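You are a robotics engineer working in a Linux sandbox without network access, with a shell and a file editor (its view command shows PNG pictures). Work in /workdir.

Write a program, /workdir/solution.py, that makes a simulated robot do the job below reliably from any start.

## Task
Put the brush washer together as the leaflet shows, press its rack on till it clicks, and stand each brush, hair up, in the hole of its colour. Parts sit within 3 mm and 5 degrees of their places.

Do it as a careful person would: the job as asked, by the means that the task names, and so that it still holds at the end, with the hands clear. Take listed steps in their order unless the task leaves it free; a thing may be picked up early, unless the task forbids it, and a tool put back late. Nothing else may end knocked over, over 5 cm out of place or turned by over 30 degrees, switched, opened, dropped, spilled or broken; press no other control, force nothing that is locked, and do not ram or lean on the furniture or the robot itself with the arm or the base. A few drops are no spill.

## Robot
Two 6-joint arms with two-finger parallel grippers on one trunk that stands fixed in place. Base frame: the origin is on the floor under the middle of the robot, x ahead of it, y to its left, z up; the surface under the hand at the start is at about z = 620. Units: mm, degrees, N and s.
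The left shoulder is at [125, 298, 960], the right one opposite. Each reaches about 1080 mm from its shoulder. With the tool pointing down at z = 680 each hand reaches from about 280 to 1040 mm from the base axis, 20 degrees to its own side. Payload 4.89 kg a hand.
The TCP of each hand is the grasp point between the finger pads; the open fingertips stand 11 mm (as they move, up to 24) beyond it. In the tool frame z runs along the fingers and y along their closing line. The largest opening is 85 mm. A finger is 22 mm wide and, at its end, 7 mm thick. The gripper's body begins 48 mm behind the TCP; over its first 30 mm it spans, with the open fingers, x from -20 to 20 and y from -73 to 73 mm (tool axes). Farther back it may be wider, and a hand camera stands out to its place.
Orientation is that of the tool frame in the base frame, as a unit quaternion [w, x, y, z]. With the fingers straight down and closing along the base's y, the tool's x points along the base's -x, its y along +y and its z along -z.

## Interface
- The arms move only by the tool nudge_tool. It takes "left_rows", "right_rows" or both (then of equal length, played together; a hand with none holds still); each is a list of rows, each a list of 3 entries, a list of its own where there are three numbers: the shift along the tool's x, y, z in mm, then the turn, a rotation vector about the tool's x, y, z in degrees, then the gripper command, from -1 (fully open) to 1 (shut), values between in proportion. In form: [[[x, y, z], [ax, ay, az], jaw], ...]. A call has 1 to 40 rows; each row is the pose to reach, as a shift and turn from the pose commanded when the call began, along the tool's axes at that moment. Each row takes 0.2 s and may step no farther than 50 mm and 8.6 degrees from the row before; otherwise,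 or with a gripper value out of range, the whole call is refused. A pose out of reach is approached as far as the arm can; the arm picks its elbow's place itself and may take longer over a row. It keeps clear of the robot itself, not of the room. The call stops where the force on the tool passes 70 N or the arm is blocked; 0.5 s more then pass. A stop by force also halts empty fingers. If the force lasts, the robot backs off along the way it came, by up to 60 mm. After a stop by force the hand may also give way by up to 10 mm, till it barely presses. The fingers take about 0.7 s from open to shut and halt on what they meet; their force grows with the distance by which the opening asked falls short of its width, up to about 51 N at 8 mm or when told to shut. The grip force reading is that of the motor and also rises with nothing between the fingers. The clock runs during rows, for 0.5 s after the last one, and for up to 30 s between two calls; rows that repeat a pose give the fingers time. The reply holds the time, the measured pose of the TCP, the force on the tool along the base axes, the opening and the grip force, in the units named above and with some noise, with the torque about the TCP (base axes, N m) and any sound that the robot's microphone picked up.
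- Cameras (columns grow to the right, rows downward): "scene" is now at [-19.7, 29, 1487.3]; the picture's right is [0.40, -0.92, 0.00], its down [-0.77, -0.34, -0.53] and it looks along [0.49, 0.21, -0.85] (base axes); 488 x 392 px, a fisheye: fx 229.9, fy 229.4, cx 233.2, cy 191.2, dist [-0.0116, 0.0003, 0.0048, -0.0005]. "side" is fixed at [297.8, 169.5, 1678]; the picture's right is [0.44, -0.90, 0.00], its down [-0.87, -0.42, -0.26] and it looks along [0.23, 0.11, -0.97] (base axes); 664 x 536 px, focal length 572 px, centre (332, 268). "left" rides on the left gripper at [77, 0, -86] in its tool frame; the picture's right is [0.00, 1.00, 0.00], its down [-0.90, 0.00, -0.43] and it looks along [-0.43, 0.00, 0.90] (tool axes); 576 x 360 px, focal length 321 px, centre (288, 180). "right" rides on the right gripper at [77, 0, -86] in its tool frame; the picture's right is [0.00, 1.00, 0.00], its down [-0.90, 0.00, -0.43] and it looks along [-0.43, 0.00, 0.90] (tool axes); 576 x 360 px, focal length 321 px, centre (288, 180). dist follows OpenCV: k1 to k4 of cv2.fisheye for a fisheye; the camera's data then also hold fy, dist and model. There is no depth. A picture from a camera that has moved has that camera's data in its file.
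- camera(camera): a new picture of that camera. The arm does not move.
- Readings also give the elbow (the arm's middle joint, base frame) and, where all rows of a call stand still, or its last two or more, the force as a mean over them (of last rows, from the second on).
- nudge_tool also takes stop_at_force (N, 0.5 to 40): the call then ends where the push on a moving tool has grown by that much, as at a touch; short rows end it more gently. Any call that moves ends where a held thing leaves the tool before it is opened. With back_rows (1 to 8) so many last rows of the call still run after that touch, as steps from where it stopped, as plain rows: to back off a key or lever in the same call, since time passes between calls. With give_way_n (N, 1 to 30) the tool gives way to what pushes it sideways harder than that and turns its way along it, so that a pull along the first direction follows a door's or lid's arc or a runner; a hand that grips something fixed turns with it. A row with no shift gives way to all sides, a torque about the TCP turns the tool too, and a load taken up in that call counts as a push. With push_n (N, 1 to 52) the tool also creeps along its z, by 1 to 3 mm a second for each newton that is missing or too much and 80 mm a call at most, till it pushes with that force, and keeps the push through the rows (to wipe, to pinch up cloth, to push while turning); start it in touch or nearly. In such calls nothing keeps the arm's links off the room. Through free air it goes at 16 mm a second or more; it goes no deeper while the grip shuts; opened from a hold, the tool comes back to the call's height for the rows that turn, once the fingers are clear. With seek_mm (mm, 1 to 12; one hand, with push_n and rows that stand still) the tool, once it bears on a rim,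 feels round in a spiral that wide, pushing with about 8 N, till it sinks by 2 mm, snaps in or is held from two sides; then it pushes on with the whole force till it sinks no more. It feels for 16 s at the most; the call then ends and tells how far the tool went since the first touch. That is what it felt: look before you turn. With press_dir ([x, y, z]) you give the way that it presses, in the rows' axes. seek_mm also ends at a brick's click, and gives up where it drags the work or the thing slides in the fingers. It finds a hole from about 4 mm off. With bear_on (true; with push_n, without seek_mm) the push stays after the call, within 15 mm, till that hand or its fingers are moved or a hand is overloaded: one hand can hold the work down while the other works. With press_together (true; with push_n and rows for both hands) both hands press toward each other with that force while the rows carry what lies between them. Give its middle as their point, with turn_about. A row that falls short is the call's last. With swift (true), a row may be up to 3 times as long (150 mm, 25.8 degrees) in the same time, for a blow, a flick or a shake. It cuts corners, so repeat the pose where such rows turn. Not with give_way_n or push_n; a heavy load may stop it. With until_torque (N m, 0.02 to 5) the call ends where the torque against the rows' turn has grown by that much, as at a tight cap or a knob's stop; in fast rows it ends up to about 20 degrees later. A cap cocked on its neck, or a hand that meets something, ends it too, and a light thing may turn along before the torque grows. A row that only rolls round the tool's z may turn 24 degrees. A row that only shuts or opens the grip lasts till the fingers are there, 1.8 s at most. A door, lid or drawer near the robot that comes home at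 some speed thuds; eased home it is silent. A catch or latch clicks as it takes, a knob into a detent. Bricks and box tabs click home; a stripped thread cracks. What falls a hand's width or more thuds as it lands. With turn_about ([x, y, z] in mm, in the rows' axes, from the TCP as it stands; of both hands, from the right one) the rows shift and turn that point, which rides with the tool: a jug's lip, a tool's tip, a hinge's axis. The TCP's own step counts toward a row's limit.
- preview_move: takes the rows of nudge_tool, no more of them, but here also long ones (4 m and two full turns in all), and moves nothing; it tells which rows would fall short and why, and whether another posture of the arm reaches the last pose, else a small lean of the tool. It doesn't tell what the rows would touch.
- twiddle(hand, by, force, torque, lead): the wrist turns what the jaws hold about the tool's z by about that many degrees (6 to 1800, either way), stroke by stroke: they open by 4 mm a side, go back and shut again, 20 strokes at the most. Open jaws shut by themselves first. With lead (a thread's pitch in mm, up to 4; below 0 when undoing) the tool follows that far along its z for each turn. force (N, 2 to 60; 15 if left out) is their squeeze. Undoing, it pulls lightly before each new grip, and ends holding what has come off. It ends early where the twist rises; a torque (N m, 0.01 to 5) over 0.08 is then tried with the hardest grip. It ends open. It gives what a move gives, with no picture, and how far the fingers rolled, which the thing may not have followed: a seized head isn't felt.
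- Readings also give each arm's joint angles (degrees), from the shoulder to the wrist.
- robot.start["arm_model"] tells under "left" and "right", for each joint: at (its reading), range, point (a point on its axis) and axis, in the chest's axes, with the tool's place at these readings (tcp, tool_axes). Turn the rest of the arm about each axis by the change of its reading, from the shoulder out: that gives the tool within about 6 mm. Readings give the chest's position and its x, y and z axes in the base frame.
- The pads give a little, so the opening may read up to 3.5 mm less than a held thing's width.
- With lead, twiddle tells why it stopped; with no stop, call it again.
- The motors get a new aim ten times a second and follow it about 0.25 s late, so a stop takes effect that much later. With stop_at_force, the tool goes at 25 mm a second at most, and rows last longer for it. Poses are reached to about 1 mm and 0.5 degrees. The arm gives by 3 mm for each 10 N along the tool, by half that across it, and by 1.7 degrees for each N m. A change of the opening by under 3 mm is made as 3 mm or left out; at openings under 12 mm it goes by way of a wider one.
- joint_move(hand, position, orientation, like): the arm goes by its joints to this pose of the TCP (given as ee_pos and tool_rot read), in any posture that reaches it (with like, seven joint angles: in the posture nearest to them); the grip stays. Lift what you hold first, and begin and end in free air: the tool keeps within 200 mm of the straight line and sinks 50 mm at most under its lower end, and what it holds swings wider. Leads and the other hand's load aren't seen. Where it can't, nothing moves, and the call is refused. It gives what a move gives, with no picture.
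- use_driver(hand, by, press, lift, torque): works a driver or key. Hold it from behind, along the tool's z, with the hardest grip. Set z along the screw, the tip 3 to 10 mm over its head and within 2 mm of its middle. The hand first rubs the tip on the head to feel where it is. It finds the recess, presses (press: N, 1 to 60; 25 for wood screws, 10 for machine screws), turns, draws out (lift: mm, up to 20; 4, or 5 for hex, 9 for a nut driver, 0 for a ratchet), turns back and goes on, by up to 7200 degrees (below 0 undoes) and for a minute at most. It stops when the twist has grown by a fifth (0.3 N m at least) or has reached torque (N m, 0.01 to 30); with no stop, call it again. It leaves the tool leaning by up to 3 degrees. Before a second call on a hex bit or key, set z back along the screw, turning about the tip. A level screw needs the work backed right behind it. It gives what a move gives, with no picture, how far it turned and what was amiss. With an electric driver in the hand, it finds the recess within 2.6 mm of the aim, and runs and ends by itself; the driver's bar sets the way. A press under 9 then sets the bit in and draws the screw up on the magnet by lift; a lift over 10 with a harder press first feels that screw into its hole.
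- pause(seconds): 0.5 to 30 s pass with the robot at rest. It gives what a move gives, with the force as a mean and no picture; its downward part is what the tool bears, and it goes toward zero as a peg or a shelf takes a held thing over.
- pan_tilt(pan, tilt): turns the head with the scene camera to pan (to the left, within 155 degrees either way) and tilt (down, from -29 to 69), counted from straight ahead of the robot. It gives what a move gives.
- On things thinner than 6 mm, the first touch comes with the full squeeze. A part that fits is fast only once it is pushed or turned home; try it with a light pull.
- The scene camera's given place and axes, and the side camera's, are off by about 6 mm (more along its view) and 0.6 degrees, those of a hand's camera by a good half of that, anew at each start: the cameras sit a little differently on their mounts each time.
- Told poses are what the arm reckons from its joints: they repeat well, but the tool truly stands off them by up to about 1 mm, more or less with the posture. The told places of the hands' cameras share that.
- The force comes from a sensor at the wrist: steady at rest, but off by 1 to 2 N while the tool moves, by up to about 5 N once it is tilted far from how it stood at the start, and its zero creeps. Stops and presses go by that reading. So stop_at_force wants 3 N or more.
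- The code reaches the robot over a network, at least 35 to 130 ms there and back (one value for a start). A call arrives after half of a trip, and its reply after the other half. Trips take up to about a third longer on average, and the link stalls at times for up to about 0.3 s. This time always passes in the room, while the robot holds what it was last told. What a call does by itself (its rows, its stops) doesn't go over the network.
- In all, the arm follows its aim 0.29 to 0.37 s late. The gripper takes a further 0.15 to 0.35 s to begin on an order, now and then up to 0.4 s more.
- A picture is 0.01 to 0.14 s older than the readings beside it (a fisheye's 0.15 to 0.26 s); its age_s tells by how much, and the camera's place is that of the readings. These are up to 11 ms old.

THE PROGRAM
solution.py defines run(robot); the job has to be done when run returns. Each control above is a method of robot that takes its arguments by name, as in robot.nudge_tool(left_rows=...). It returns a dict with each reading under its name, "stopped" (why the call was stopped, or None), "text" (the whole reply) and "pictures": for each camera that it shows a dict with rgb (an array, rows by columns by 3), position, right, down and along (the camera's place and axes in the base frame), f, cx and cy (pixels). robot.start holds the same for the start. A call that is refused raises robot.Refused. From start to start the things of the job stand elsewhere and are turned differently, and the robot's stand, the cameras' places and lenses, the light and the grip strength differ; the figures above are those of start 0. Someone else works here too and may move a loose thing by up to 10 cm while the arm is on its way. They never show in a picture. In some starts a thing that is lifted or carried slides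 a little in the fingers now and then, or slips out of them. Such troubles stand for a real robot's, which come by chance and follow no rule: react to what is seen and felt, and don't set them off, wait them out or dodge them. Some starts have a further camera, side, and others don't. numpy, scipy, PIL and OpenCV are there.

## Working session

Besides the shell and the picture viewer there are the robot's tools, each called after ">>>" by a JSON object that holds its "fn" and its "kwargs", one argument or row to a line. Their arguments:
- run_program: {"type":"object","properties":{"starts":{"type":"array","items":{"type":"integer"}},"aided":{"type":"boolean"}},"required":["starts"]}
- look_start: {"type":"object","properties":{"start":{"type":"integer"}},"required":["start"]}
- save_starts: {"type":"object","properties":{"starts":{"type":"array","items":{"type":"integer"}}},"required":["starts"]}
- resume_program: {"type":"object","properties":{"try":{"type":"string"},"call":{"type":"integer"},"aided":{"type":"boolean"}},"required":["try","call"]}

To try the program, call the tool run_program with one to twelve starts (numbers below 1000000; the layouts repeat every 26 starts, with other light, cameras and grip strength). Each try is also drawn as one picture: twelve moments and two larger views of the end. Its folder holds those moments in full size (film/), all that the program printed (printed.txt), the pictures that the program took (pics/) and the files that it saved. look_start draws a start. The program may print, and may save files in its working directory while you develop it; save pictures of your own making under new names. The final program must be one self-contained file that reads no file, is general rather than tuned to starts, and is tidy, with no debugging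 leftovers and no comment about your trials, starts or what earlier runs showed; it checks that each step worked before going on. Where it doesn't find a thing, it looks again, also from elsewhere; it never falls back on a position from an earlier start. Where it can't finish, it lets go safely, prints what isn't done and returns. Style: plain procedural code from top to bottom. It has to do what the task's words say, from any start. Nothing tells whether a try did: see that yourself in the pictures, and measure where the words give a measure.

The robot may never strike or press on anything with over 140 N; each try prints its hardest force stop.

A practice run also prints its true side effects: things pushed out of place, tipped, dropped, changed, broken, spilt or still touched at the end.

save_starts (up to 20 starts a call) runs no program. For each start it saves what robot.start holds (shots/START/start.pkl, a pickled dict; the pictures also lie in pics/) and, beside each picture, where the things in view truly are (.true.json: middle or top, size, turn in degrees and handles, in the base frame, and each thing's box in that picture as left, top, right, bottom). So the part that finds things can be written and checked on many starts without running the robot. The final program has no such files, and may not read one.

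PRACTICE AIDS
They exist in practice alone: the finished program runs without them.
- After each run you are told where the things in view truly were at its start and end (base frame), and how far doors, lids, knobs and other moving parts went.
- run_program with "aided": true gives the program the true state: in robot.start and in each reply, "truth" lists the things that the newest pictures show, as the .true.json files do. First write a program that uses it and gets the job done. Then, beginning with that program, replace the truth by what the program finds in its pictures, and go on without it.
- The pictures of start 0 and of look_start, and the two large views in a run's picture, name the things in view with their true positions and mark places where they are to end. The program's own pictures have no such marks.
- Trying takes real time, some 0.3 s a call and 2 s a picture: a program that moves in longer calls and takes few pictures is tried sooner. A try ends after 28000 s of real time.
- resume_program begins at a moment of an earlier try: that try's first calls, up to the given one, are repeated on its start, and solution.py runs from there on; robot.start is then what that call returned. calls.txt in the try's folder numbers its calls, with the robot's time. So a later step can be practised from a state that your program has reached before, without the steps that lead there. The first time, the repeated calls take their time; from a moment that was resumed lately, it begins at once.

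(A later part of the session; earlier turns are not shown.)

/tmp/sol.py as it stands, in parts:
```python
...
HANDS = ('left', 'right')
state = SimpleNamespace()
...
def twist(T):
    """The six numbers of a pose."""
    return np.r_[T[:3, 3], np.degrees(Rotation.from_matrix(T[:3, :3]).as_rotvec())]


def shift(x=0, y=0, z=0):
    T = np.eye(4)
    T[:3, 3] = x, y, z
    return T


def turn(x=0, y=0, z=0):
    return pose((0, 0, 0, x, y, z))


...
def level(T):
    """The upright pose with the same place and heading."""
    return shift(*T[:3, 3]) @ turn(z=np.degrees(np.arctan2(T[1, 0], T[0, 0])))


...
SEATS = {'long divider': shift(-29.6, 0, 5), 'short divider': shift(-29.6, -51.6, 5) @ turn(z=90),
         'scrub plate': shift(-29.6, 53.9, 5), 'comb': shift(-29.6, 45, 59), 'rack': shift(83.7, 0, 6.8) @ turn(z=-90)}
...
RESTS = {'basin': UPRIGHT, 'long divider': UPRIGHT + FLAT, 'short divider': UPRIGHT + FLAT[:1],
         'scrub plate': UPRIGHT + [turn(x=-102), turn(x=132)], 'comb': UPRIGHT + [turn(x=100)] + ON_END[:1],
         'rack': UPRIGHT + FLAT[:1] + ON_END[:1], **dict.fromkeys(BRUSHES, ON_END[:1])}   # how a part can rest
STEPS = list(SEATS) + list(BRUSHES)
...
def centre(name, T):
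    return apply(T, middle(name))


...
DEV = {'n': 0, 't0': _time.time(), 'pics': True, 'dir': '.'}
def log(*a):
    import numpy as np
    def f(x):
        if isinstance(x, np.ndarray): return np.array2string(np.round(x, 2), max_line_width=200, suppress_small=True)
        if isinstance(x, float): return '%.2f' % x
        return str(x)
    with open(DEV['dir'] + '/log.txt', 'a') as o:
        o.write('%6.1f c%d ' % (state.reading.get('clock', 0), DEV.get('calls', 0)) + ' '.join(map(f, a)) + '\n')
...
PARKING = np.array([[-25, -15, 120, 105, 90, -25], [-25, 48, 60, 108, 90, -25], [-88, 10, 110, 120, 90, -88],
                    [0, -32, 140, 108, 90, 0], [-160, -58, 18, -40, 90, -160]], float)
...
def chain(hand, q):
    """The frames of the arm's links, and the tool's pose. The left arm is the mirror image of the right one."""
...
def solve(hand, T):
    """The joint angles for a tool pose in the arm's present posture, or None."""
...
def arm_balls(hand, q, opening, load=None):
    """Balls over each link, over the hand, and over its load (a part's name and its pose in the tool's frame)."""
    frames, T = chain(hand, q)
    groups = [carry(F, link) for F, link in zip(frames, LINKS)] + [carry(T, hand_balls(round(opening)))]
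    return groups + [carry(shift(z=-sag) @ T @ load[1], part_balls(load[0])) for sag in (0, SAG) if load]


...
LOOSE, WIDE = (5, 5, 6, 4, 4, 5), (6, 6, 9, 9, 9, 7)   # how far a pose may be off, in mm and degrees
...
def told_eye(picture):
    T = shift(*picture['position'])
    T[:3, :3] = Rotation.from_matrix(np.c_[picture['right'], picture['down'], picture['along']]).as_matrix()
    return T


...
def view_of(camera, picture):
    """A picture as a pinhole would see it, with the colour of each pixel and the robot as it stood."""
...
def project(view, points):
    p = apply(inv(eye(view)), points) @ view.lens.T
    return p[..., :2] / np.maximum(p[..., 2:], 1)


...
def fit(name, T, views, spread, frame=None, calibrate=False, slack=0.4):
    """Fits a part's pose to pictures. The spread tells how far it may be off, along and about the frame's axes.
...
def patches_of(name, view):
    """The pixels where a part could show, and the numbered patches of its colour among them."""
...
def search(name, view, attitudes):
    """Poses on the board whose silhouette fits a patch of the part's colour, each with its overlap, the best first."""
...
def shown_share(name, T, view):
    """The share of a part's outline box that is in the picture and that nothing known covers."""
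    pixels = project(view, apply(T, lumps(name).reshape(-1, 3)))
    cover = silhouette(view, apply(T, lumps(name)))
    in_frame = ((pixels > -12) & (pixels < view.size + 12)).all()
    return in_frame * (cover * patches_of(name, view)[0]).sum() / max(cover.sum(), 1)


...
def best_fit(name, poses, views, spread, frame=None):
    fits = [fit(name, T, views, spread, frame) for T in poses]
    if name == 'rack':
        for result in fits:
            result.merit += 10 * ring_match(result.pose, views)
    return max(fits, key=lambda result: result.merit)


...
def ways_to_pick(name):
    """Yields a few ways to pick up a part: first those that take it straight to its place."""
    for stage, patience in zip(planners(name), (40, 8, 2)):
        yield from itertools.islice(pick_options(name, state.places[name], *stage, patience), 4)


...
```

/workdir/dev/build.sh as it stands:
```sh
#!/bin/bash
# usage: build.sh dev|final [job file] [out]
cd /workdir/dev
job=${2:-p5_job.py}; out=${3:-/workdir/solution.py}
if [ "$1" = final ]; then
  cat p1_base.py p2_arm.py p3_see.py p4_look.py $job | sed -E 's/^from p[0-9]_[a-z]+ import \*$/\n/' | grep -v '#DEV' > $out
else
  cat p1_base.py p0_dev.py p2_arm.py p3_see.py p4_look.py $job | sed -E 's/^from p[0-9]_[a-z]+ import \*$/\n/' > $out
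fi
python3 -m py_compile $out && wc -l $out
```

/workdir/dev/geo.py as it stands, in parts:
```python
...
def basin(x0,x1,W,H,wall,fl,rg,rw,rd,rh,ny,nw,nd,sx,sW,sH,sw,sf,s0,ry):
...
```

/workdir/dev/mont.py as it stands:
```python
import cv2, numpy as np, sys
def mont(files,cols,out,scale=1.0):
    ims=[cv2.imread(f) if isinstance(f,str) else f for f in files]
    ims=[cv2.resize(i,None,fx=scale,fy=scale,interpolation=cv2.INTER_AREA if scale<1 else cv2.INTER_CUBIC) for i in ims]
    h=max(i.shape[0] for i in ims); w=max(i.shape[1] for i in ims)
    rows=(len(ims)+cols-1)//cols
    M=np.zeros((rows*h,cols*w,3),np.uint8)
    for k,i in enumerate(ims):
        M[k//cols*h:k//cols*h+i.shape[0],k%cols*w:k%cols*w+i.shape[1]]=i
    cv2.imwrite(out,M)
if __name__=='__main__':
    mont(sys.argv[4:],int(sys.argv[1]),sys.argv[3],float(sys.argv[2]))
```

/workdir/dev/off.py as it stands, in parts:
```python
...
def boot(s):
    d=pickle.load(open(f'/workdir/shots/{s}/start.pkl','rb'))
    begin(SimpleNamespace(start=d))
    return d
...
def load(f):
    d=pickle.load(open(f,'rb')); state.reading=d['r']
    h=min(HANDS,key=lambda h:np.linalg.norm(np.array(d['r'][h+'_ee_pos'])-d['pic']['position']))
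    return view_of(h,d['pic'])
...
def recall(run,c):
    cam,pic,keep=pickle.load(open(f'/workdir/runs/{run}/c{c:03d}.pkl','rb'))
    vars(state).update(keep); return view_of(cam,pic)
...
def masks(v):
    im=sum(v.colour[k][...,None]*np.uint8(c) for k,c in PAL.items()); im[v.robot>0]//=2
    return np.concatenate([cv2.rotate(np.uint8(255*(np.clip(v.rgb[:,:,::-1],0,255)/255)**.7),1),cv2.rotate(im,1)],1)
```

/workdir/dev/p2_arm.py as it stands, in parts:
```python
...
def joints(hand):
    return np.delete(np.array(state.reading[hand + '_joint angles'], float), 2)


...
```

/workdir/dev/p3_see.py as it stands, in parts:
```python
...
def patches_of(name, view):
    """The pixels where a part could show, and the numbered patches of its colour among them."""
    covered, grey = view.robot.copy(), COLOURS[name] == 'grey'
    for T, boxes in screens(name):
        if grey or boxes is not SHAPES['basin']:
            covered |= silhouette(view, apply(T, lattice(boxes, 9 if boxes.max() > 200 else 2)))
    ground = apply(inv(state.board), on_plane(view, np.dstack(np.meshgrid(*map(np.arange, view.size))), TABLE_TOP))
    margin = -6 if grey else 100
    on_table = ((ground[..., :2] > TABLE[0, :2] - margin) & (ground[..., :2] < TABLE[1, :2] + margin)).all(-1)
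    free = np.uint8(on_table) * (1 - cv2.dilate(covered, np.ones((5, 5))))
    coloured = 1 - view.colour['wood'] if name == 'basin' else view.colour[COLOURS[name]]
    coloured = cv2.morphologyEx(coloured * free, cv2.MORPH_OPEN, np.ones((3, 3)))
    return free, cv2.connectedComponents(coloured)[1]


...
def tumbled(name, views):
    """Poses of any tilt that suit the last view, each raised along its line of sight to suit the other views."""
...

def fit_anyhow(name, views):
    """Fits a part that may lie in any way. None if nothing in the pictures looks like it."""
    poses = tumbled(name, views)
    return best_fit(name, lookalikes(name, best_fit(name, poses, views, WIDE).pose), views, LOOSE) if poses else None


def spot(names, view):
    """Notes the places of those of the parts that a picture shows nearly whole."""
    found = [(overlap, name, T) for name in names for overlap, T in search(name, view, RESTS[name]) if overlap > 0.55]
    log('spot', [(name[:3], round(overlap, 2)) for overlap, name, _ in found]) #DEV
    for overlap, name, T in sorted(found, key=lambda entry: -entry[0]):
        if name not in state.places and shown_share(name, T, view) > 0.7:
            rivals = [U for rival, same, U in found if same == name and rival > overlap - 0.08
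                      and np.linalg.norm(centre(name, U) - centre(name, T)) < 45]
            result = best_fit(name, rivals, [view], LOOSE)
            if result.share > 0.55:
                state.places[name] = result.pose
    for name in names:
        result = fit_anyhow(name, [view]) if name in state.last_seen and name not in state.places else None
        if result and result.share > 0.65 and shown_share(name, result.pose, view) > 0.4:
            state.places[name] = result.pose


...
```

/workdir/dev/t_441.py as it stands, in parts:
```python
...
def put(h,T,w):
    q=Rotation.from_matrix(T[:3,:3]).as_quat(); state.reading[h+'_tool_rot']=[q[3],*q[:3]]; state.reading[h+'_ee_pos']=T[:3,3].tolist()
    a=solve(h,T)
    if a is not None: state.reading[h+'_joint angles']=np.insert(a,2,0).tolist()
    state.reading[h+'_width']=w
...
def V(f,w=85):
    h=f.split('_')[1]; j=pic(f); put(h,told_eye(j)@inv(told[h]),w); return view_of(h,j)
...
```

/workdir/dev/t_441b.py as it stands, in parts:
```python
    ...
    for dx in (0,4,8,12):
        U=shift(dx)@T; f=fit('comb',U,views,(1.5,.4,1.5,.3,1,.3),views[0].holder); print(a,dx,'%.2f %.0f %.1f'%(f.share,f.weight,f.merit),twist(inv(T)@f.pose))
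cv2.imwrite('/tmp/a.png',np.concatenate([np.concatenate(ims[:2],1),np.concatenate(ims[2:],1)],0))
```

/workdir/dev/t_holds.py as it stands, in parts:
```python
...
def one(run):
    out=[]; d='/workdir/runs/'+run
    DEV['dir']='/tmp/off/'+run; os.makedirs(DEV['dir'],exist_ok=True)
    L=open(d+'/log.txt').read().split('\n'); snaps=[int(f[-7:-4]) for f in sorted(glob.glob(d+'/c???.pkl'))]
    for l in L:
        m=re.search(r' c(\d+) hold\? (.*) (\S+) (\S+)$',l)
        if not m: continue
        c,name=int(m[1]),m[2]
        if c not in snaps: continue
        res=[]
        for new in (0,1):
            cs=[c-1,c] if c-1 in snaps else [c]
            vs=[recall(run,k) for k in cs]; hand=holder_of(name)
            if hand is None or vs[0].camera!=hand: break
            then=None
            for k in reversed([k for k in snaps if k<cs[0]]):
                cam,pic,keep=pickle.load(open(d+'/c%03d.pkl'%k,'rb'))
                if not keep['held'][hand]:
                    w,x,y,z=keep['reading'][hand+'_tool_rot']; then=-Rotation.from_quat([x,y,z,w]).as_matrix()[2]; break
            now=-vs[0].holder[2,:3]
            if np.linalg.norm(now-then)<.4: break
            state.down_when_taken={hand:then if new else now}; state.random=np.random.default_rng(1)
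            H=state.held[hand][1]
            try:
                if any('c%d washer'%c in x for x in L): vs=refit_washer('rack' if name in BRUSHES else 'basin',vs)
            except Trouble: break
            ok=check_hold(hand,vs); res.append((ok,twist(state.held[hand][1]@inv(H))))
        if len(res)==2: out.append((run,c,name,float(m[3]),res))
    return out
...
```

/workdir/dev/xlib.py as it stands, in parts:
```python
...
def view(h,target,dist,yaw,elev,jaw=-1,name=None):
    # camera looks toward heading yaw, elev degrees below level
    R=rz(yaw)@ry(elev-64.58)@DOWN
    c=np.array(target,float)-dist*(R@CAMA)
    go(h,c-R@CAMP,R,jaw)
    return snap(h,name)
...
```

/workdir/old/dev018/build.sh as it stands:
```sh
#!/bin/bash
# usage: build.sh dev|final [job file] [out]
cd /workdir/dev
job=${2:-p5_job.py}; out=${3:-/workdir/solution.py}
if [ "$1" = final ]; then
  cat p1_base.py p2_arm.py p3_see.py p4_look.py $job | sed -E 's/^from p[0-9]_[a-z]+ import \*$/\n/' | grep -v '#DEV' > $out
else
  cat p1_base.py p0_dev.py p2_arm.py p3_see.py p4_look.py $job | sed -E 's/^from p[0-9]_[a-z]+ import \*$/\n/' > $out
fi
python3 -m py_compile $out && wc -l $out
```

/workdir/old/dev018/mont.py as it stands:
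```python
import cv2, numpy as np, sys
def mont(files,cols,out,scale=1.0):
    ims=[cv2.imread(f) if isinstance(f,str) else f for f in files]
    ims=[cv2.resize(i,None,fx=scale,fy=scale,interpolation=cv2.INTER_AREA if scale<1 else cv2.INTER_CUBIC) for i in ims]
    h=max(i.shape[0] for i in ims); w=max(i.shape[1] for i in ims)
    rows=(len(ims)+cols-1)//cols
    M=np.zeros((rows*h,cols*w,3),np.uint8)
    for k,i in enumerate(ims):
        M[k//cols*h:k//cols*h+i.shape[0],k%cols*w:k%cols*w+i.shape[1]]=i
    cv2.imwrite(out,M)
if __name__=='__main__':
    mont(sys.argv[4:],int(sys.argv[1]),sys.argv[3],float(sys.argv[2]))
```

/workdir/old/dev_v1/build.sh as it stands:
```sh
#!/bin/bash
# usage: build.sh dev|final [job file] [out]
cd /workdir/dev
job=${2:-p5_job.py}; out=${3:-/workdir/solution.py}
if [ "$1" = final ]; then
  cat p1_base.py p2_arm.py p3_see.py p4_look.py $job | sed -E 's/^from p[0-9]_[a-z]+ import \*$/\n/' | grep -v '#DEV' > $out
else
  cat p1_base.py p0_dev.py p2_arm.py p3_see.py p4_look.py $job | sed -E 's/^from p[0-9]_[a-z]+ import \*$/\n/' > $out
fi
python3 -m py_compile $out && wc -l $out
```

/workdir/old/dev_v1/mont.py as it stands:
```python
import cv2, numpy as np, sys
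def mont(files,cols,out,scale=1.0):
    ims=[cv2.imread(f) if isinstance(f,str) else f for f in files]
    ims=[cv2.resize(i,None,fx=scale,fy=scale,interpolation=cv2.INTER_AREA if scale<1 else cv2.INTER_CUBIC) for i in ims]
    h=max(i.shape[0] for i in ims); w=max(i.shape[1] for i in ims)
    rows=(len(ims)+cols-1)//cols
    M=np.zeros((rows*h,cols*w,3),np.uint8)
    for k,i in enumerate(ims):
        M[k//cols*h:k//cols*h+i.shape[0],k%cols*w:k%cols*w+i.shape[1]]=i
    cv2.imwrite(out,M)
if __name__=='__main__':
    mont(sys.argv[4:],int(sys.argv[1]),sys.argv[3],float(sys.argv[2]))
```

```bash
cd /workdir/dev && cat > t_441c.py <<'E'
from t_441 import *
import re
DEV['pics']=False
state.places['basin']=shift(587.5,-.8,629.7); 
for n in STEPS[:3]: state.places[n]=state.places['basin']@SEATS[n]
put('left',chain('left',PARKING[2])[1],85)
def fallen():
    seat=state.places['basin']@SEATS['comb']
    return [seat@turn(z=r)@shift(73)@turn(y=-p)@shift(s-73) for r in (0,180) for p,s in ((19,12),(22,24),(26,38))]
def test(fs):
  for f in fs:
    v=V(f)
    if np.linalg.norm(project(v,state.places['basin'][:3,3])-v.size/2)>200: continue
    r=best_fit('comb',fallen(),[v],WIDE); print(f,'%.2f %.0f %.1f'%(r.share,r.weight,r.merit),centre('comb',r.pose),'shown %.2f'%shown_share('comb',r.pose,v))
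fs=sorted((os.path.basename(f)[:-4] for f in glob.glob(R+'*right.png')),key=lambda f:int(f.split('_')[0]))
print('with comb'); test([f for f in fs if 264<int(f.split('_')[0])<400])
r=best_fit('comb',fallen(),[V('265_right'),V('269_right')],WIDE); print('two',r.share,r.merit,centre('comb',r.pose),twist(r.pose))
state.places['comb']=r.pose; state.leaflet=state.board@shift(300,0,-9); state.homes={'right':PARKING[0],'left':PARKING[2]}; state.ranges['left'][1,1]=0
state.parked={h:np.concatenate(arm_balls(h,state.homes[h],85)) for h in HANDS}
for c,(h,g) in itertools.islice(ways_to_pick('comb'),3): print(c,h,twist(g.pose))
E
timeout 500 python3 t_441c.py | tail -n +8
```

```text
Traceback (most recent call last):
  File "/workdir/dev/t_441c.py", line 1, in <module>
    from t_441 import *
  File "/workdir/dev/t_441.py", line 1, in <module>
    from off import *
  File "/workdir/dev/off.py", line 10, in <module>
    for f in glob.glob('/tmp/off/*'): os.remove(f)
                                      ~~~~~~~~~^^^
IsADirectoryError: [Errno 21] Is a directory: '/tmp/off/029_start276'
```

```bash
cd /workdir/dev && rm -rf /tmp/off; timeout 500 python3 t_441c.py | tail -n +8
```

```text
nearest [-41.86   0.    17.98   0.   126.     0.  ] 0.875 26
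with comb
265_right 0.95 62 28.1 [573.93  44.16 682.73] shown 0.14
269_right 0.83 71 23.0 [572.48  43.71 684.96] shown 0.08
272_right 0.84 36 12.2 [575.37  51.28 677.29] shown 0.00
275_right 0.77 44 12.1 [572.11  44.38 684.1 ] shown 0.00
278_right 0.79 43 12.7 [570.83  44.53 682.65] shown 0.00
291_right 0.90 42 16.7 [570.7   43.67 686.03] shown 0.10
294_right 0.90 39 15.6 [572.28  46.59 682.5 ] shown 0.07
300_right 0.96 40 18.4 [571.93  44.38 686.32] shown 0.00
303_right 0.92 40 16.6 [572.75  46.1  682.47] shown 0.00
306_right 0.75 21 5.2 [594.25  44.41 687.9 ] shown 0.00
310_right 0.87 43 15.9 [573.23  43.88 684.4 ] shown 0.00
313_right 0.86 46 16.6 [572.95  44.75 685.61] shown 0.00
329_right 0.84 39 13.2 [572.22  44.44 685.  ] shown 0.00
332_right 0.85 55 19.6 [572.52  44.98 684.32] shown 0.16
335_right 0.89 58 22.9 [571.6   43.56 683.78] shown 0.00
338_right 0.86 45 16.3 [591.79  38.8  685.62] shown 0.00
341_right 0.84 46 16.0 [581.22  41.16 683.29] shown 0.00
344_right 0.85 52 18.1 [570.27  42.02 690.69] shown 0.00
360_right 0.92 42 17.7 [572.12  46.63 682.89] shown 0.12
366_right 0.87 43 15.7 [574.39  47.92 678.96] shown 0.00
369_right 0.84 37 12.8 [571.65  43.89 686.55] shown 0.00
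373_right 0.89 28 10.9 [571.51  44.4  680.99] shown 0.00
377_right 0.82 44 14.0 [573.15  44.69 686.12] shown 0.00
380_right 0.86 44 16.1 [572.89  44.56 685.26] shown 0.00
396_right 0.87 35 12.8 [571.55  40.91 684.15] shown 0.00
399_right 0.87 43 15.9 [572.14  40.82 686.47] shown 0.00
two 0.8830399743586399 43.86903179919969 [572.5   44.32 684.53] [577.36  44.51 670.34   0.7  -18.92   0.35]
3.261773410706696 right [  37.11    0.     26.31 -179.45   -0.     14.12]
3.3346210917698027 right [  39.17    0.     25.82 -177.78   -0.     28.16]
3.611845219447551 right [  37.62    0.     21.07 -177.78   -0.     28.16]
```

```bash
cd /workdir/runs/046_start418 && python3 - <<'E'
import glob,re,cv2,sys
sys.path.insert(0,'/workdir/dev')
from mont import mont
fs=sorted(glob.glob('pics/*.png'),key=lambda f:int(re.search(r'(\d+)_',f)[1]))
calls=[l.split() for l in open('calls.txt') if 'camera' in l]
fs=[f for f in fs if not f.startswith('pics/000')]
m={int(c[0]):f for c,f in zip(calls,fs)}
sel=[c for c in m if 150<=c<=330]
ims=[]
for c in sel:
    im=cv2.rotate(cv2.imread(m[c]),1); cv2.putText(im,'%d %s'%(c,m[c][5:-4]),(5,350),0,1,(0,255,255),2); ims.append(im)
print(len(ims)); mont(ims[:48],6,'/tmp/a.png',.55)
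E
```

```text
52
```

View /tmp/a.png

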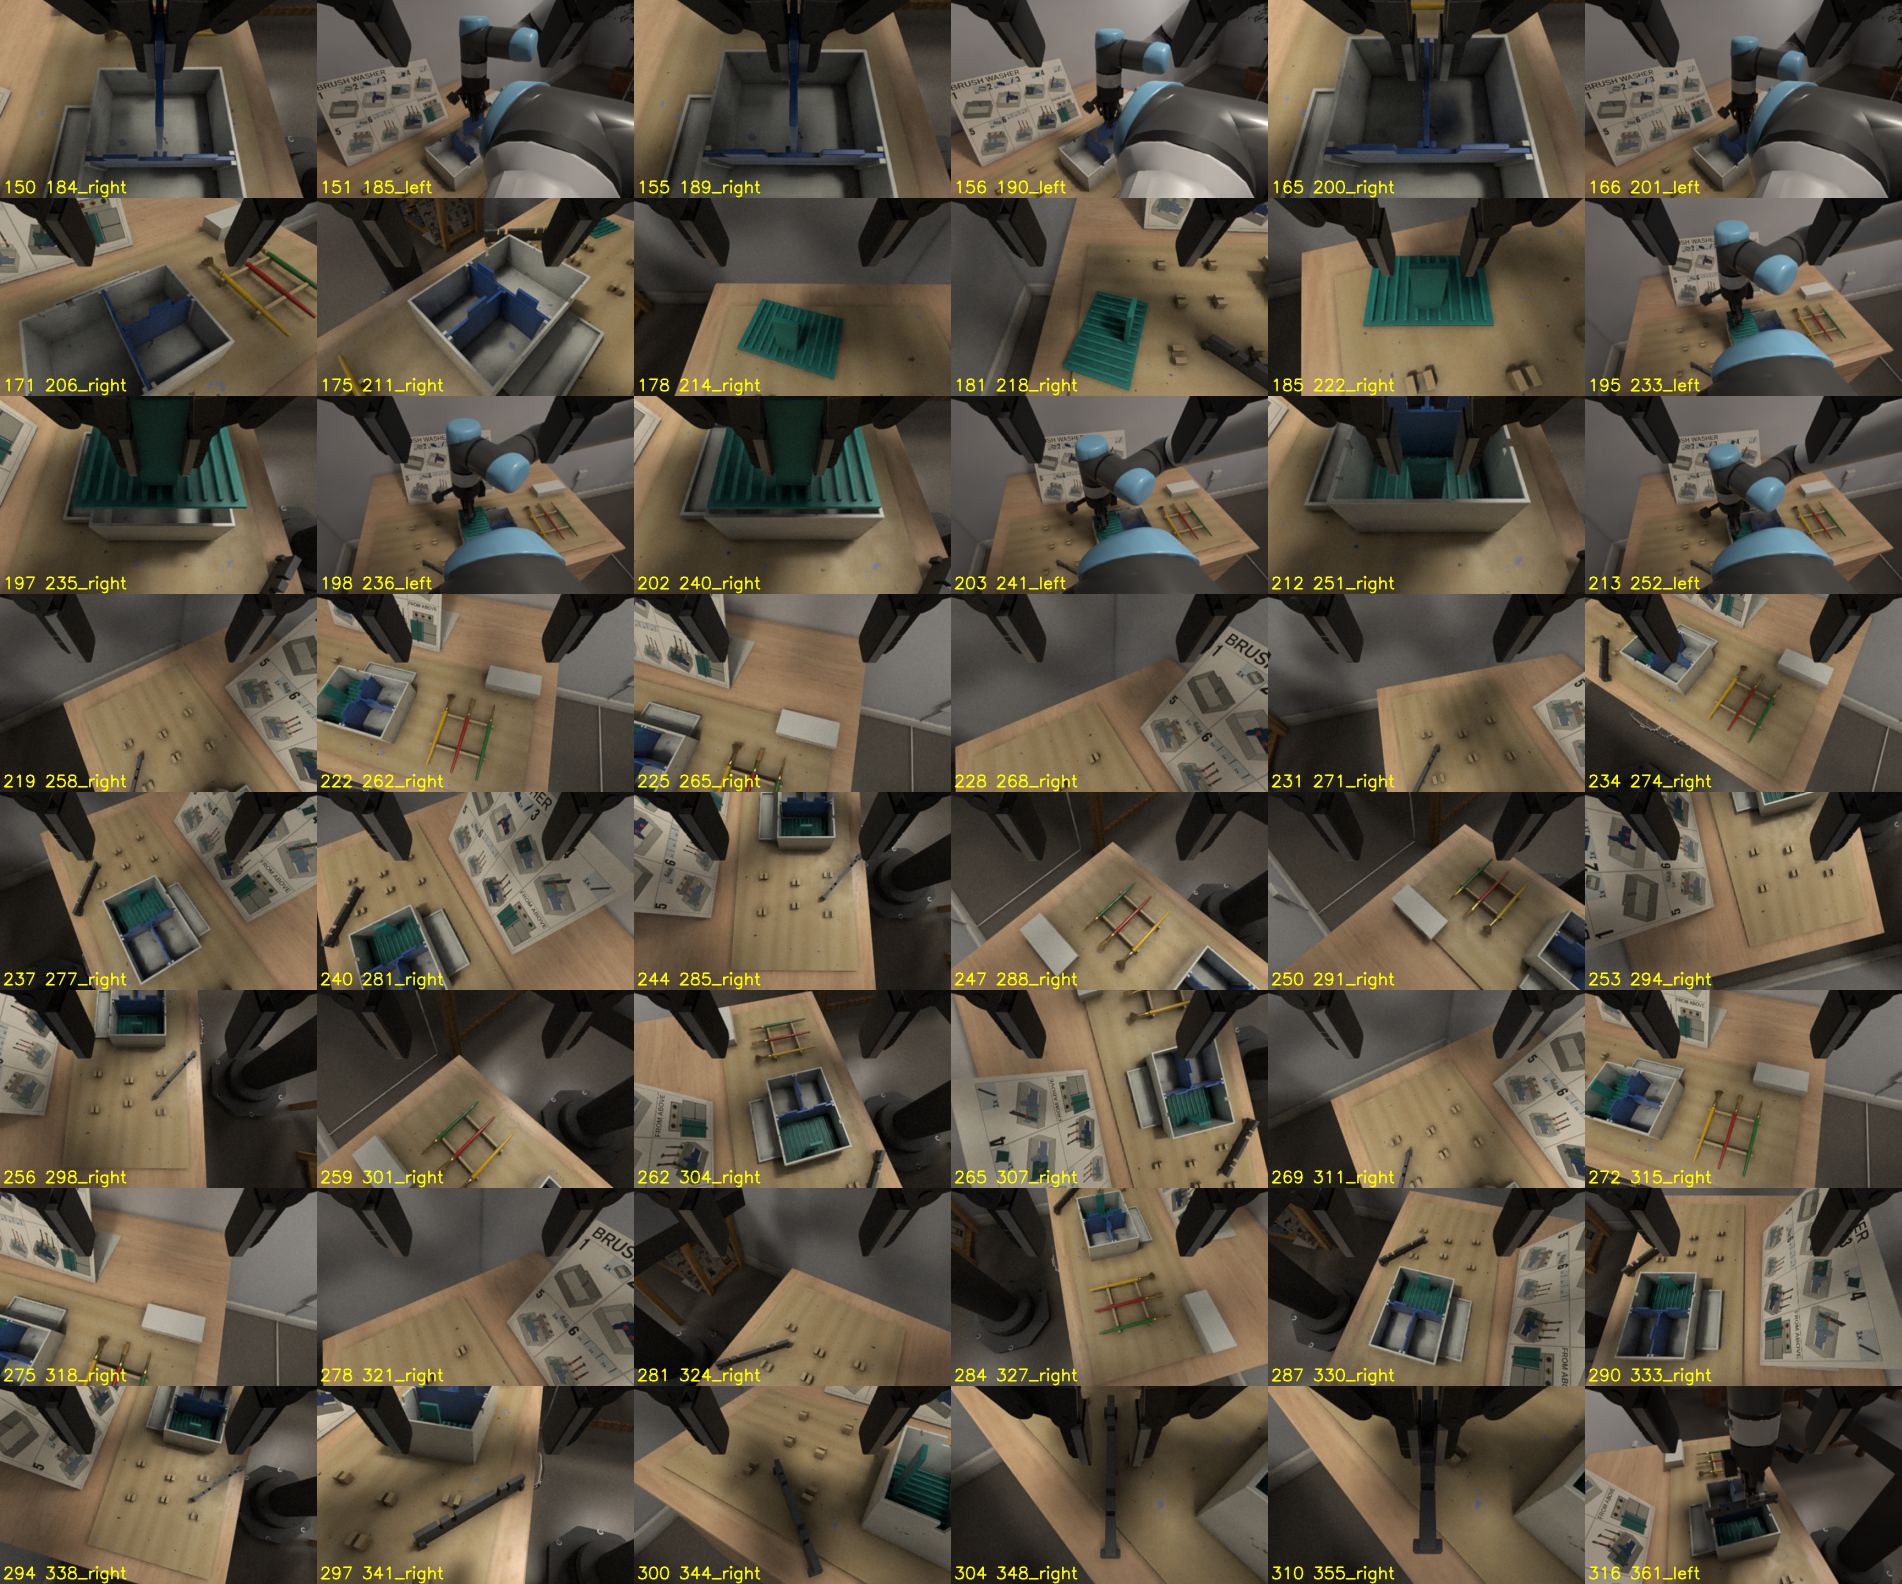

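```bash
cd /workdir/dev && cat > replay.py <<'E'
"""replay pictures of a final-build run: from replay import *; setup(run,start,basin_xy,yaw)"""
from off import *
S=SimpleNamespace()
def put(h,T,w):
    q=Rotation.from_matrix(T[:3,:3]).as_quat(); state.reading[h+'_tool_rot']=[q[3],*q[:3]]; state.reading[h+'_ee_pos']=T[:3,3].tolist()
    a=solve(h,T)
    if a is not None: state.reading[h+'_joint angles']=np.insert(a,2,0).tolist()
    state.reading[h+'_width']=w
def V(f,w=85):
    h=f.split('_')[1]; j=json.load(open(S.R+f+'.json')); j['rgb']=cv2.imread(S.R+f+'.png')[:,:,::-1]
    put(h,told_eye(j)@inv(S.told[h]),w); return view_of(h,j)
def setup(run,start,B):
    S.R='/workdir/runs/%s_start%d/pics/'%(run,start); d=boot(start); S.told=dict(state.mounts); state.reading=dict(d)
    S.fs=sorted((os.path.basename(f)[:-4] for f in glob.glob(S.R+'*.png') if '000_' not in f),key=lambda f:int(f.split('_')[0]))
    state.board=state.places['basin']=B; state.searching=False
    vs=[V(f) for f in [f for f in S.fs if 'right' in f][1:4]]
    r=fit('basin',B,vs,(5,5,2,.2,.2,1.5),calibrate=True); r=fit('basin',r.pose,vs,(2.5,2.5,1,.1,.1,.7),calibrate=True)
    state.places['basin']=r.pose; state.board=level(r.pose); print('calib',r.share,twist(r.pose))
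    put('left',chain('left',PARKING[2])[1],85)
E
cat > t_418.py <<'E'
from replay import *
DEV['pics']=False
setup('046',418,shift(638,-50,629))
for n in STEPS[:3]: state.places[n]=state.places['basin']@SEATS[n]; state.done.append(n)
state.leaflet=shift(953,41,620)@turn(z=-3)
T=shift(506,142,629)@turn(z=48)
T=best_fit('comb',[T,T@turn(z=90)],[V('341_right'),V('344_right')],LOOSE).pose; print(twist(T))
seat=state.places['basin']@SEATS['comb']
fallen=[seat@turn(z=r)@shift(73)@turn(y=-p)@shift(s-73) for r in (0,180) for p,s in ((19,12),(22,24),(26,38))]
ims=[]
for f in [f for f in S.fs if 'right' in f and (257<int(f.split('_')[0])<340)]:
    v=V(f); o=''
    if np.linalg.norm(project(v,state.places['basin'][:3,3])-v.size/2)<220:
        r=best_fit('comb',fallen,[v],WIDE); o='   ghost %.2f %.0f %.1f'%(r.share,r.weight,r.merit)
    p=project(v,centre('comb',T))
    if not ((p>0)&(p<v.size)).all(): print(f,'-',o); continue
    fd=[(round(ov,2),round(float(np.linalg.norm(centre('comb',U)-centre('comb',T)))),round(shown_share('comb',U,v),2)) for ov,U in search('comb',v,RESTS['comb'])[:3]]
    r=fit('comb',T,[v],LOOSE); print(f,fd,'true shown %.2f share %.2f w %.0f'%(shown_share('comb',T,v),r.share,r.weight),o)
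    free,lab=patches_of('comb',v); m=masks(v); m[:,576:][cv2.rotate(free,1)==0]//=3; ims.append(m)
mont(ims[:10],2,'/tmp/a.png',.8)
E
python3 t_418.py
```

```text
calib 0.9301339837784046 [638.36 -51.01 630.41   0.01   0.01  -0.38]
[507.07 141.24 630.5   -0.37  -0.28  47.99]
258_right - 
262_right -    ghost 0.49 29 -0.3
265_right - 
268_right - 
271_right [(0.7, 2, np.float64(0.0)), (0.7, 2, np.float64(0.0)), (0.32, 14, np.float64(0.0))] true shown 0.00 share 0.92 w 23 
274_right [(0.56, 618, np.float64(0.89)), (0.52, 618, np.float64(0.94)), (0.48, 609, np.float64(0.95))] true shown 0.91 share 0.76 w 42    ghost 0.63 20 2.7
277_right [(0.43, 295, np.float64(0.5)), (0.41, 8, np.float64(0.75)), (0.41, 8, np.float64(0.75))] true shown 0.77 share 0.79 w 38    ghost 0.35 35 -5.3
281_right [(0.21, 63, np.float64(0.0)), (0.2, 59, np.float64(0.0)), (0.2, 59, np.float64(0.0))] true shown 0.96 share 0.83 w 51    ghost 0.30 49 -10.0
285_right [(0.68, 81, np.float64(0.99)), (0.66, 6, np.float64(0.72)), (0.66, 6, np.float64(0.72))] true shown 0.76 share 0.92 w 32    ghost 0.41 44 -4.0
288_right - 
291_right - 
294_right [] true shown 0.00 share 0.00 w 0    ghost 0.00 0 0.0
298_right [(0.62, 4, np.float64(0.83)), (0.62, 4, np.float64(0.83)), (0.51, 83, np.float64(0.4))] true shown 0.84 share 0.91 w 32    ghost 0.40 34 -3.3
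301_right - 
304_right [(0.5, 8, np.float64(0.0)), (0.5, 8, np.float64(0.0)), (0.36, 21, np.float64(0.0))] true shown 0.00 share 0.82 w 19    ghost 0.34 29 -4.8
307_right [(0.63, 585, np.float64(0.0)), (0.62, 585, np.float64(0.0)), (0.22, 71, np.float64(0.0))] true shown 0.95 share 0.85 w 49    ghost 0.28 41 -8.9
311_right - 
315_right -    ghost 0.43 32 -2.1
318_right - 
321_right - 
324_right [(0.27, 55, np.float64(0.58)), (0.27, 55, np.float64(0.58)), (0.26, 123, np.float64(0.26))] true shown 0.98 share 0.84 w 41 
327_right [(0.44, 628, np.float64(1.0)), (0.43, 626, np.float64(1.0)), (0.42, 20, np.float64(0.0))] true shown 0.00 share 0.76 w 25    ghost 0.55 40 2.0
330_right [(0.18, 62, np.float64(0.51)), (0.18, 60, np.float64(0.49)), (0.18, 60, np.float64(0.49))] true shown 0.99 share 0.83 w 31    ghost 0.29 40 -8.4
333_right [] true shown 0.49 share 0.76 w 28    ghost 0.29 34 -7.2
338_right [(0.6, 6, np.float64(0.86)), (0.6, 6, np.float64(0.86)), (0.52, 70, np.float64(0.98))] true shown 0.88 share 0.92 w 37    ghost 0.38 26 -3.0
```

View /tmp/a.png

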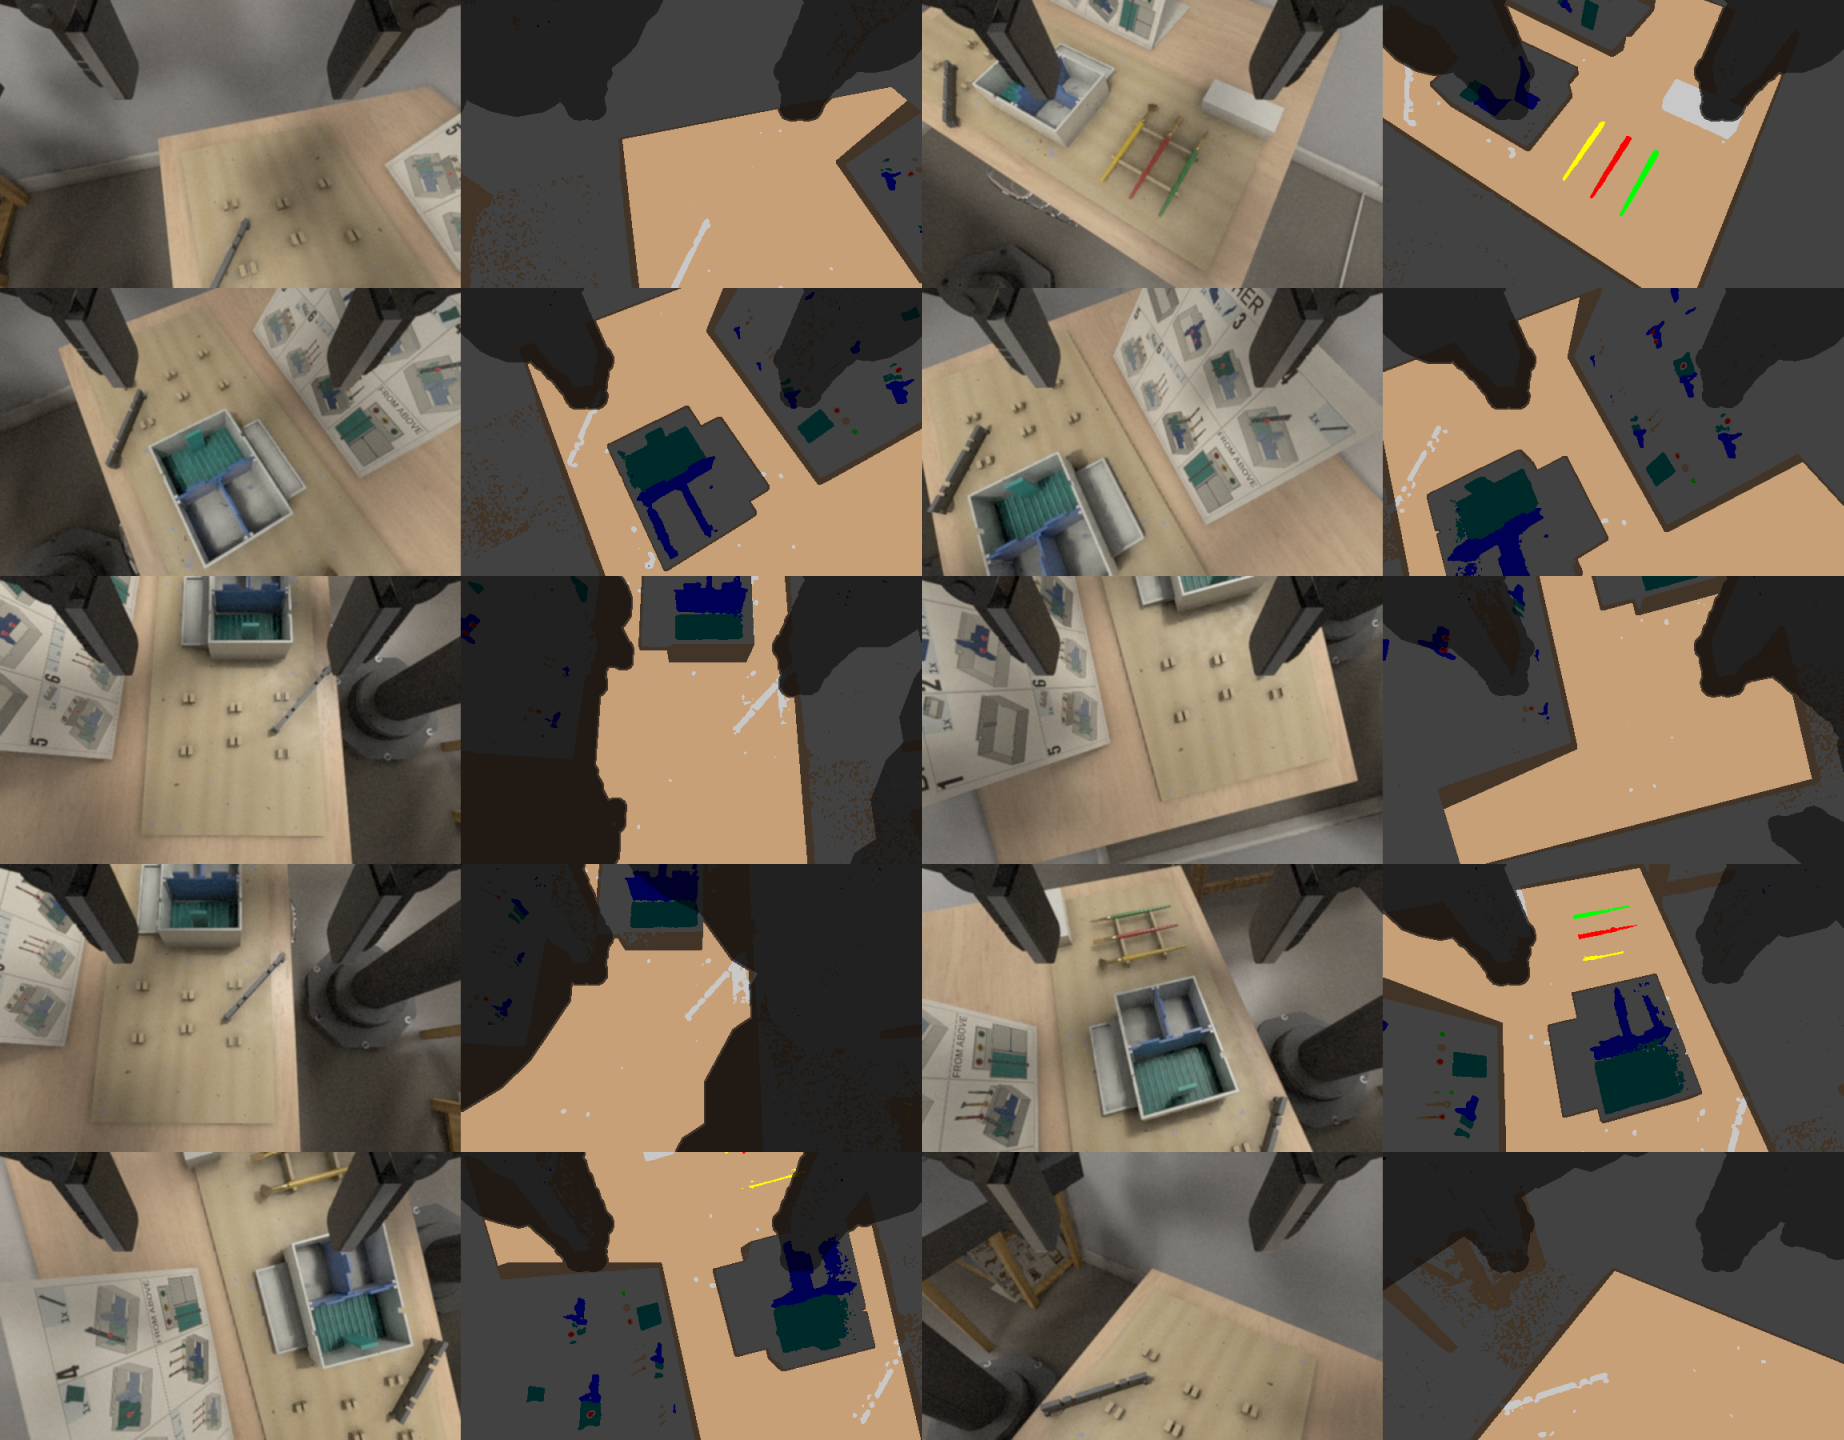

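```bash
cd /workdir/dev && python3 - <<'E'
s=open('p3_see.py').read()
old="""    coloured = cv2.morphologyEx(coloured * free, cv2.MORPH_OPEN, np.ones((3, 3)))
"""
new="""    if name == 'comb':   # its sides may take on the wood's hue, but they are much darker
        light = view.rgb.sum(-1)
        coloured = coloured | view.colour['wood'] & (light < DEV.get('dark', 0.5) * cv2.morphologyEx(light, cv2.MORPH_CLOSE, np.ones((51, 51))))
"""+old
assert old in s; s=s.replace(old,new); open('p3_see.py','w').write(s)
E
python3 t_418.py | cut -c1-170
```

```text
calib 0.9301339837784046 [638.36 -51.01 630.41   0.01   0.01  -0.38]
[507.07 141.24 630.5   -0.37  -0.28  47.99]
258_right - 
262_right -    ghost 0.49 29 -0.3
265_right - 
268_right - 
271_right [(0.84, 2, np.float64(0.0)), (0.84, 2, np.float64(0.0)), (0.39, 14, np.float64(0.0))] true shown 0.00 share 0.92 w 23 
274_right [(0.85, 6, np.float64(0.87)), (0.85, 6, np.float64(0.87)), (0.77, 13, np.float64(0.93))] true shown 0.91 share 0.76 w 42    ghost 0.63 20 2.7
277_right [(0.8, 3, np.float64(0.77)), (0.8, 3, np.float64(0.77)), (0.65, 14, np.float64(0.78))] true shown 0.77 share 0.79 w 38    ghost 0.35 35 -5.3
281_right [(0.85, 4, np.float64(0.97)), (0.85, 4, np.float64(0.97)), (0.85, 16, np.float64(0.98))] true shown 0.96 share 0.83 w 51    ghost 0.30 49 -10.0
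285_right [(0.68, 6, np.float64(0.75)), (0.68, 6, np.float64(0.75)), (0.63, 80, np.float64(0.97))] true shown 0.76 share 0.92 w 32    ghost 0.41 44 -4.0
288_right - 
291_right - 
294_right [(0.6, 140, np.float64(0.59)), (0.6, 140, np.float64(0.59)), (0.58, 147, np.float64(0.42))] true shown 0.00 share 0.00 w 0    ghost 0.00 0 0.0
298_right [(0.48, 7, np.float64(0.89)), (0.48, 7, np.float64(0.89)), (0.4, 15, np.float64(0.95))] true shown 0.84 share 0.91 w 32    ghost 0.40 34 -3.3
301_right - 
304_right [(0.86, 2, np.float64(0.0)), (0.86, 2, np.float64(0.0)), (0.65, 151, np.float64(0.51))] true shown 0.00 share 0.82 w 19    ghost 0.34 29 -4.8
307_right [(0.85, 3, np.float64(0.96)), (0.85, 3, np.float64(0.96)), (0.84, 15, np.float64(0.96))] true shown 0.95 share 0.85 w 49    ghost 0.28 41 -8.9
311_right - 
315_right -    ghost 0.43 32 -2.1
318_right - 
321_right - 
324_right [(0.85, 2, np.float64(0.98)), (0.85, 2, np.float64(0.98)), (0.6, 13, np.float64(0.98))] true shown 0.98 share 0.84 w 41 
327_right [(0.91, 4, np.float64(0.0)), (0.91, 4, np.float64(0.0)), (0.87, 13, np.float64(1.0))] true shown 0.00 share 0.76 w 25    ghost 0.55 40 2.0
330_right [(0.84, 4, np.float64(1.0)), (0.84, 4, np.float64(1.0)), (0.79, 14, np.float64(0.99))] true shown 0.99 share 0.83 w 31    ghost 0.29 40 -8.4
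333_right [(0.7, 16, np.float64(0.52)), (0.66, 5, np.float64(0.51)), (0.66, 5, np.float64(0.51))] true shown 0.49 share 0.76 w 28    ghost 0.29 34 -7.2
338_right [(0.6, 5, np.float64(0.91)), (0.6, 5, np.float64(0.91)), (0.51, 69, np.float64(0.97))] true shown 0.88 share 0.92 w 37    ghost 0.38 26 -3.0
```

```bash
cd /workdir/dev && python3 - <<'E'
s=open('p3_see.py').read()
old='''def fit_anyhow(name, views):
    """Fits a part that may lie in any way. None if nothing in the pictures looks like it."""
    poses = tumbled(name, views)
'''
new='''def fallen_combs():
    """Poses of a comb that has one end in its notch and the other down in the basin."""
    return [state.places['basin'] @ SEATS['comb'] @ turn(z=roll) @ shift(73) @ turn(y=-pitch) @ shift(out - 73)
            for roll in (0, 180) for pitch, out in ((19, 12), (22, 24), (26, 38))]


def fit_anyhow(name, views):
    """Fits a part that may lie in any way. None if nothing in the pictures looks like it."""
    poses = tumbled(name, views) + (fallen_combs() if name == 'comb' else [])
'''
assert old in s; s=s.replace(old,new)
old="""        if result and result.share > 0.65 and shown_share(name, result.pose, view) > 0.4:
            state.places[name] = result.pose
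"""
new="""        if result and result.share > 0.65:
            if shown_share(name, result.pose, view) > 0.4 or name == 'comb' and result.merit > 12:
                state.places[name] = result.pose
"""
assert old in s; s=s.replace(old,new); open('p3_see.py','w').write(s)
E
cat > t_comb.py <<'E'
from off import *
import re
from multiprocessing import Pool
DEV['pics']=False
def one(run):
    d='/workdir/runs/'+run; L=open(d+'/log.txt').read().split('\n')
    end=min([int(re.search(r' c(\d+) ',l)[1]) for l in L if 'pick comb' in l or ' push ' in l]+[999])
    looks=[int(re.search(r' c(\d+) ',l)[1])+1 for l in L if ' look ' in l]
    looks=[c for c in looks if c<end and os.path.exists(d+'/c%03d.pkl'%c)]
    st=[(c,pickle.load(open(d+'/c%03d.pkl'%c,'rb'))[2]) for c in looks]
    st=[(c,k) for c,k in st if k['leaflet'] is not None and not any(k['held'].values())]
    known=[k['places']['comb'] for c,k in st if 'comb' in k['places']]
    if not known: return []
    out=[]
    for c,k in st[:9]:
        T=k['places'].get('comb',known[0]); r=[]
        for dark in (0,.5):
            v=recall(run,c); DEV['dark']=dark; state.places.pop('comb',None); state.last_seen={}
            sh=shown_share('comb',T,v); spot(['comb'],v); U=state.places.get('comb')
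            r.append('none' if U is None else 'ok' if np.linalg.norm(centre('comb',U)-centre('comb',T))<20 else 'FALSE %.0f'%np.linalg.norm(centre('comb',U)-centre('comb',T)))
        out.append((run,c,round(sh,2),*r))
    return out
runs=[os.path.basename(d) for r in ('029','035','042','045') for d in glob.glob('/workdir/runs/%s_*'%r)]
with Pool(2) as p: R=sum(p.map(one,runs,1),[])
from collections import Counter
print(Counter((r[2]>.7,r[3][:5],r[4][:5]) for r in R))
for r in R:
    if r[4].startswith('F') or r[3]=='ok' and r[4]!='ok' or r[2]>.7 and r[4]!='ok': print(r)
E
time timeout 570 python3 t_comb.py
```

```text
Counter({(np.False_, 'none', 'none'): 168, (np.True_, 'ok', 'ok'): 36, (np.False_, 'none', 'FALSE'): 10, (np.True_, 'ok', 'none'): 3, (np.False_, 'none', 'ok'): 3, (np.True_, 'none', 'ok'): 2, (np.True_, 'FALSE', 'ok'): 1, (np.False_, 'FALSE', 'FALSE'): 1, (np.False_, 'ok', 'none'): 1})
('029_start276', 43, np.float64(0.0), 'none', 'FALSE 211')
('029_start272', 42, np.float64(1.0), 'ok', 'none')
('029_start272', 81, np.float64(0.0), 'none', 'FALSE 74')
('029_start281', 45, np.float64(1.0), 'ok', 'none')
('029_start263', 47, np.float64(0.0), 'none', 'FALSE 575')
('035_start354', 42, np.float64(0.0), 'none', 'FALSE 209')
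('035_start347', 49, np.float64(0.0), 'none', 'FALSE 79')
('035_start341', 38, np.float64(0.0), 'none', 'FALSE 547')
('035_start359', 45, np.float64(1.0), 'ok', 'none')
('035_start357', 40, np.float64(0.0), 'none', 'FALSE 580')
('042_start357', 53, np.float64(0.0), 'FALSE 136', 'FALSE 136')
('042_start357', 56, np.float64(0.0), 'none', 'FALSE 574')
('042_start383', 52, np.float64(0.0), 'ok', 'none')
('045_start390', 43, np.float64(0.0), 'none', 'FALSE 241')
('045_start407', 48, np.float64(0.0), 'none', 'FALSE 77')
real	2m12.822s
user	4m18.449s
sys	0m0.973s
```

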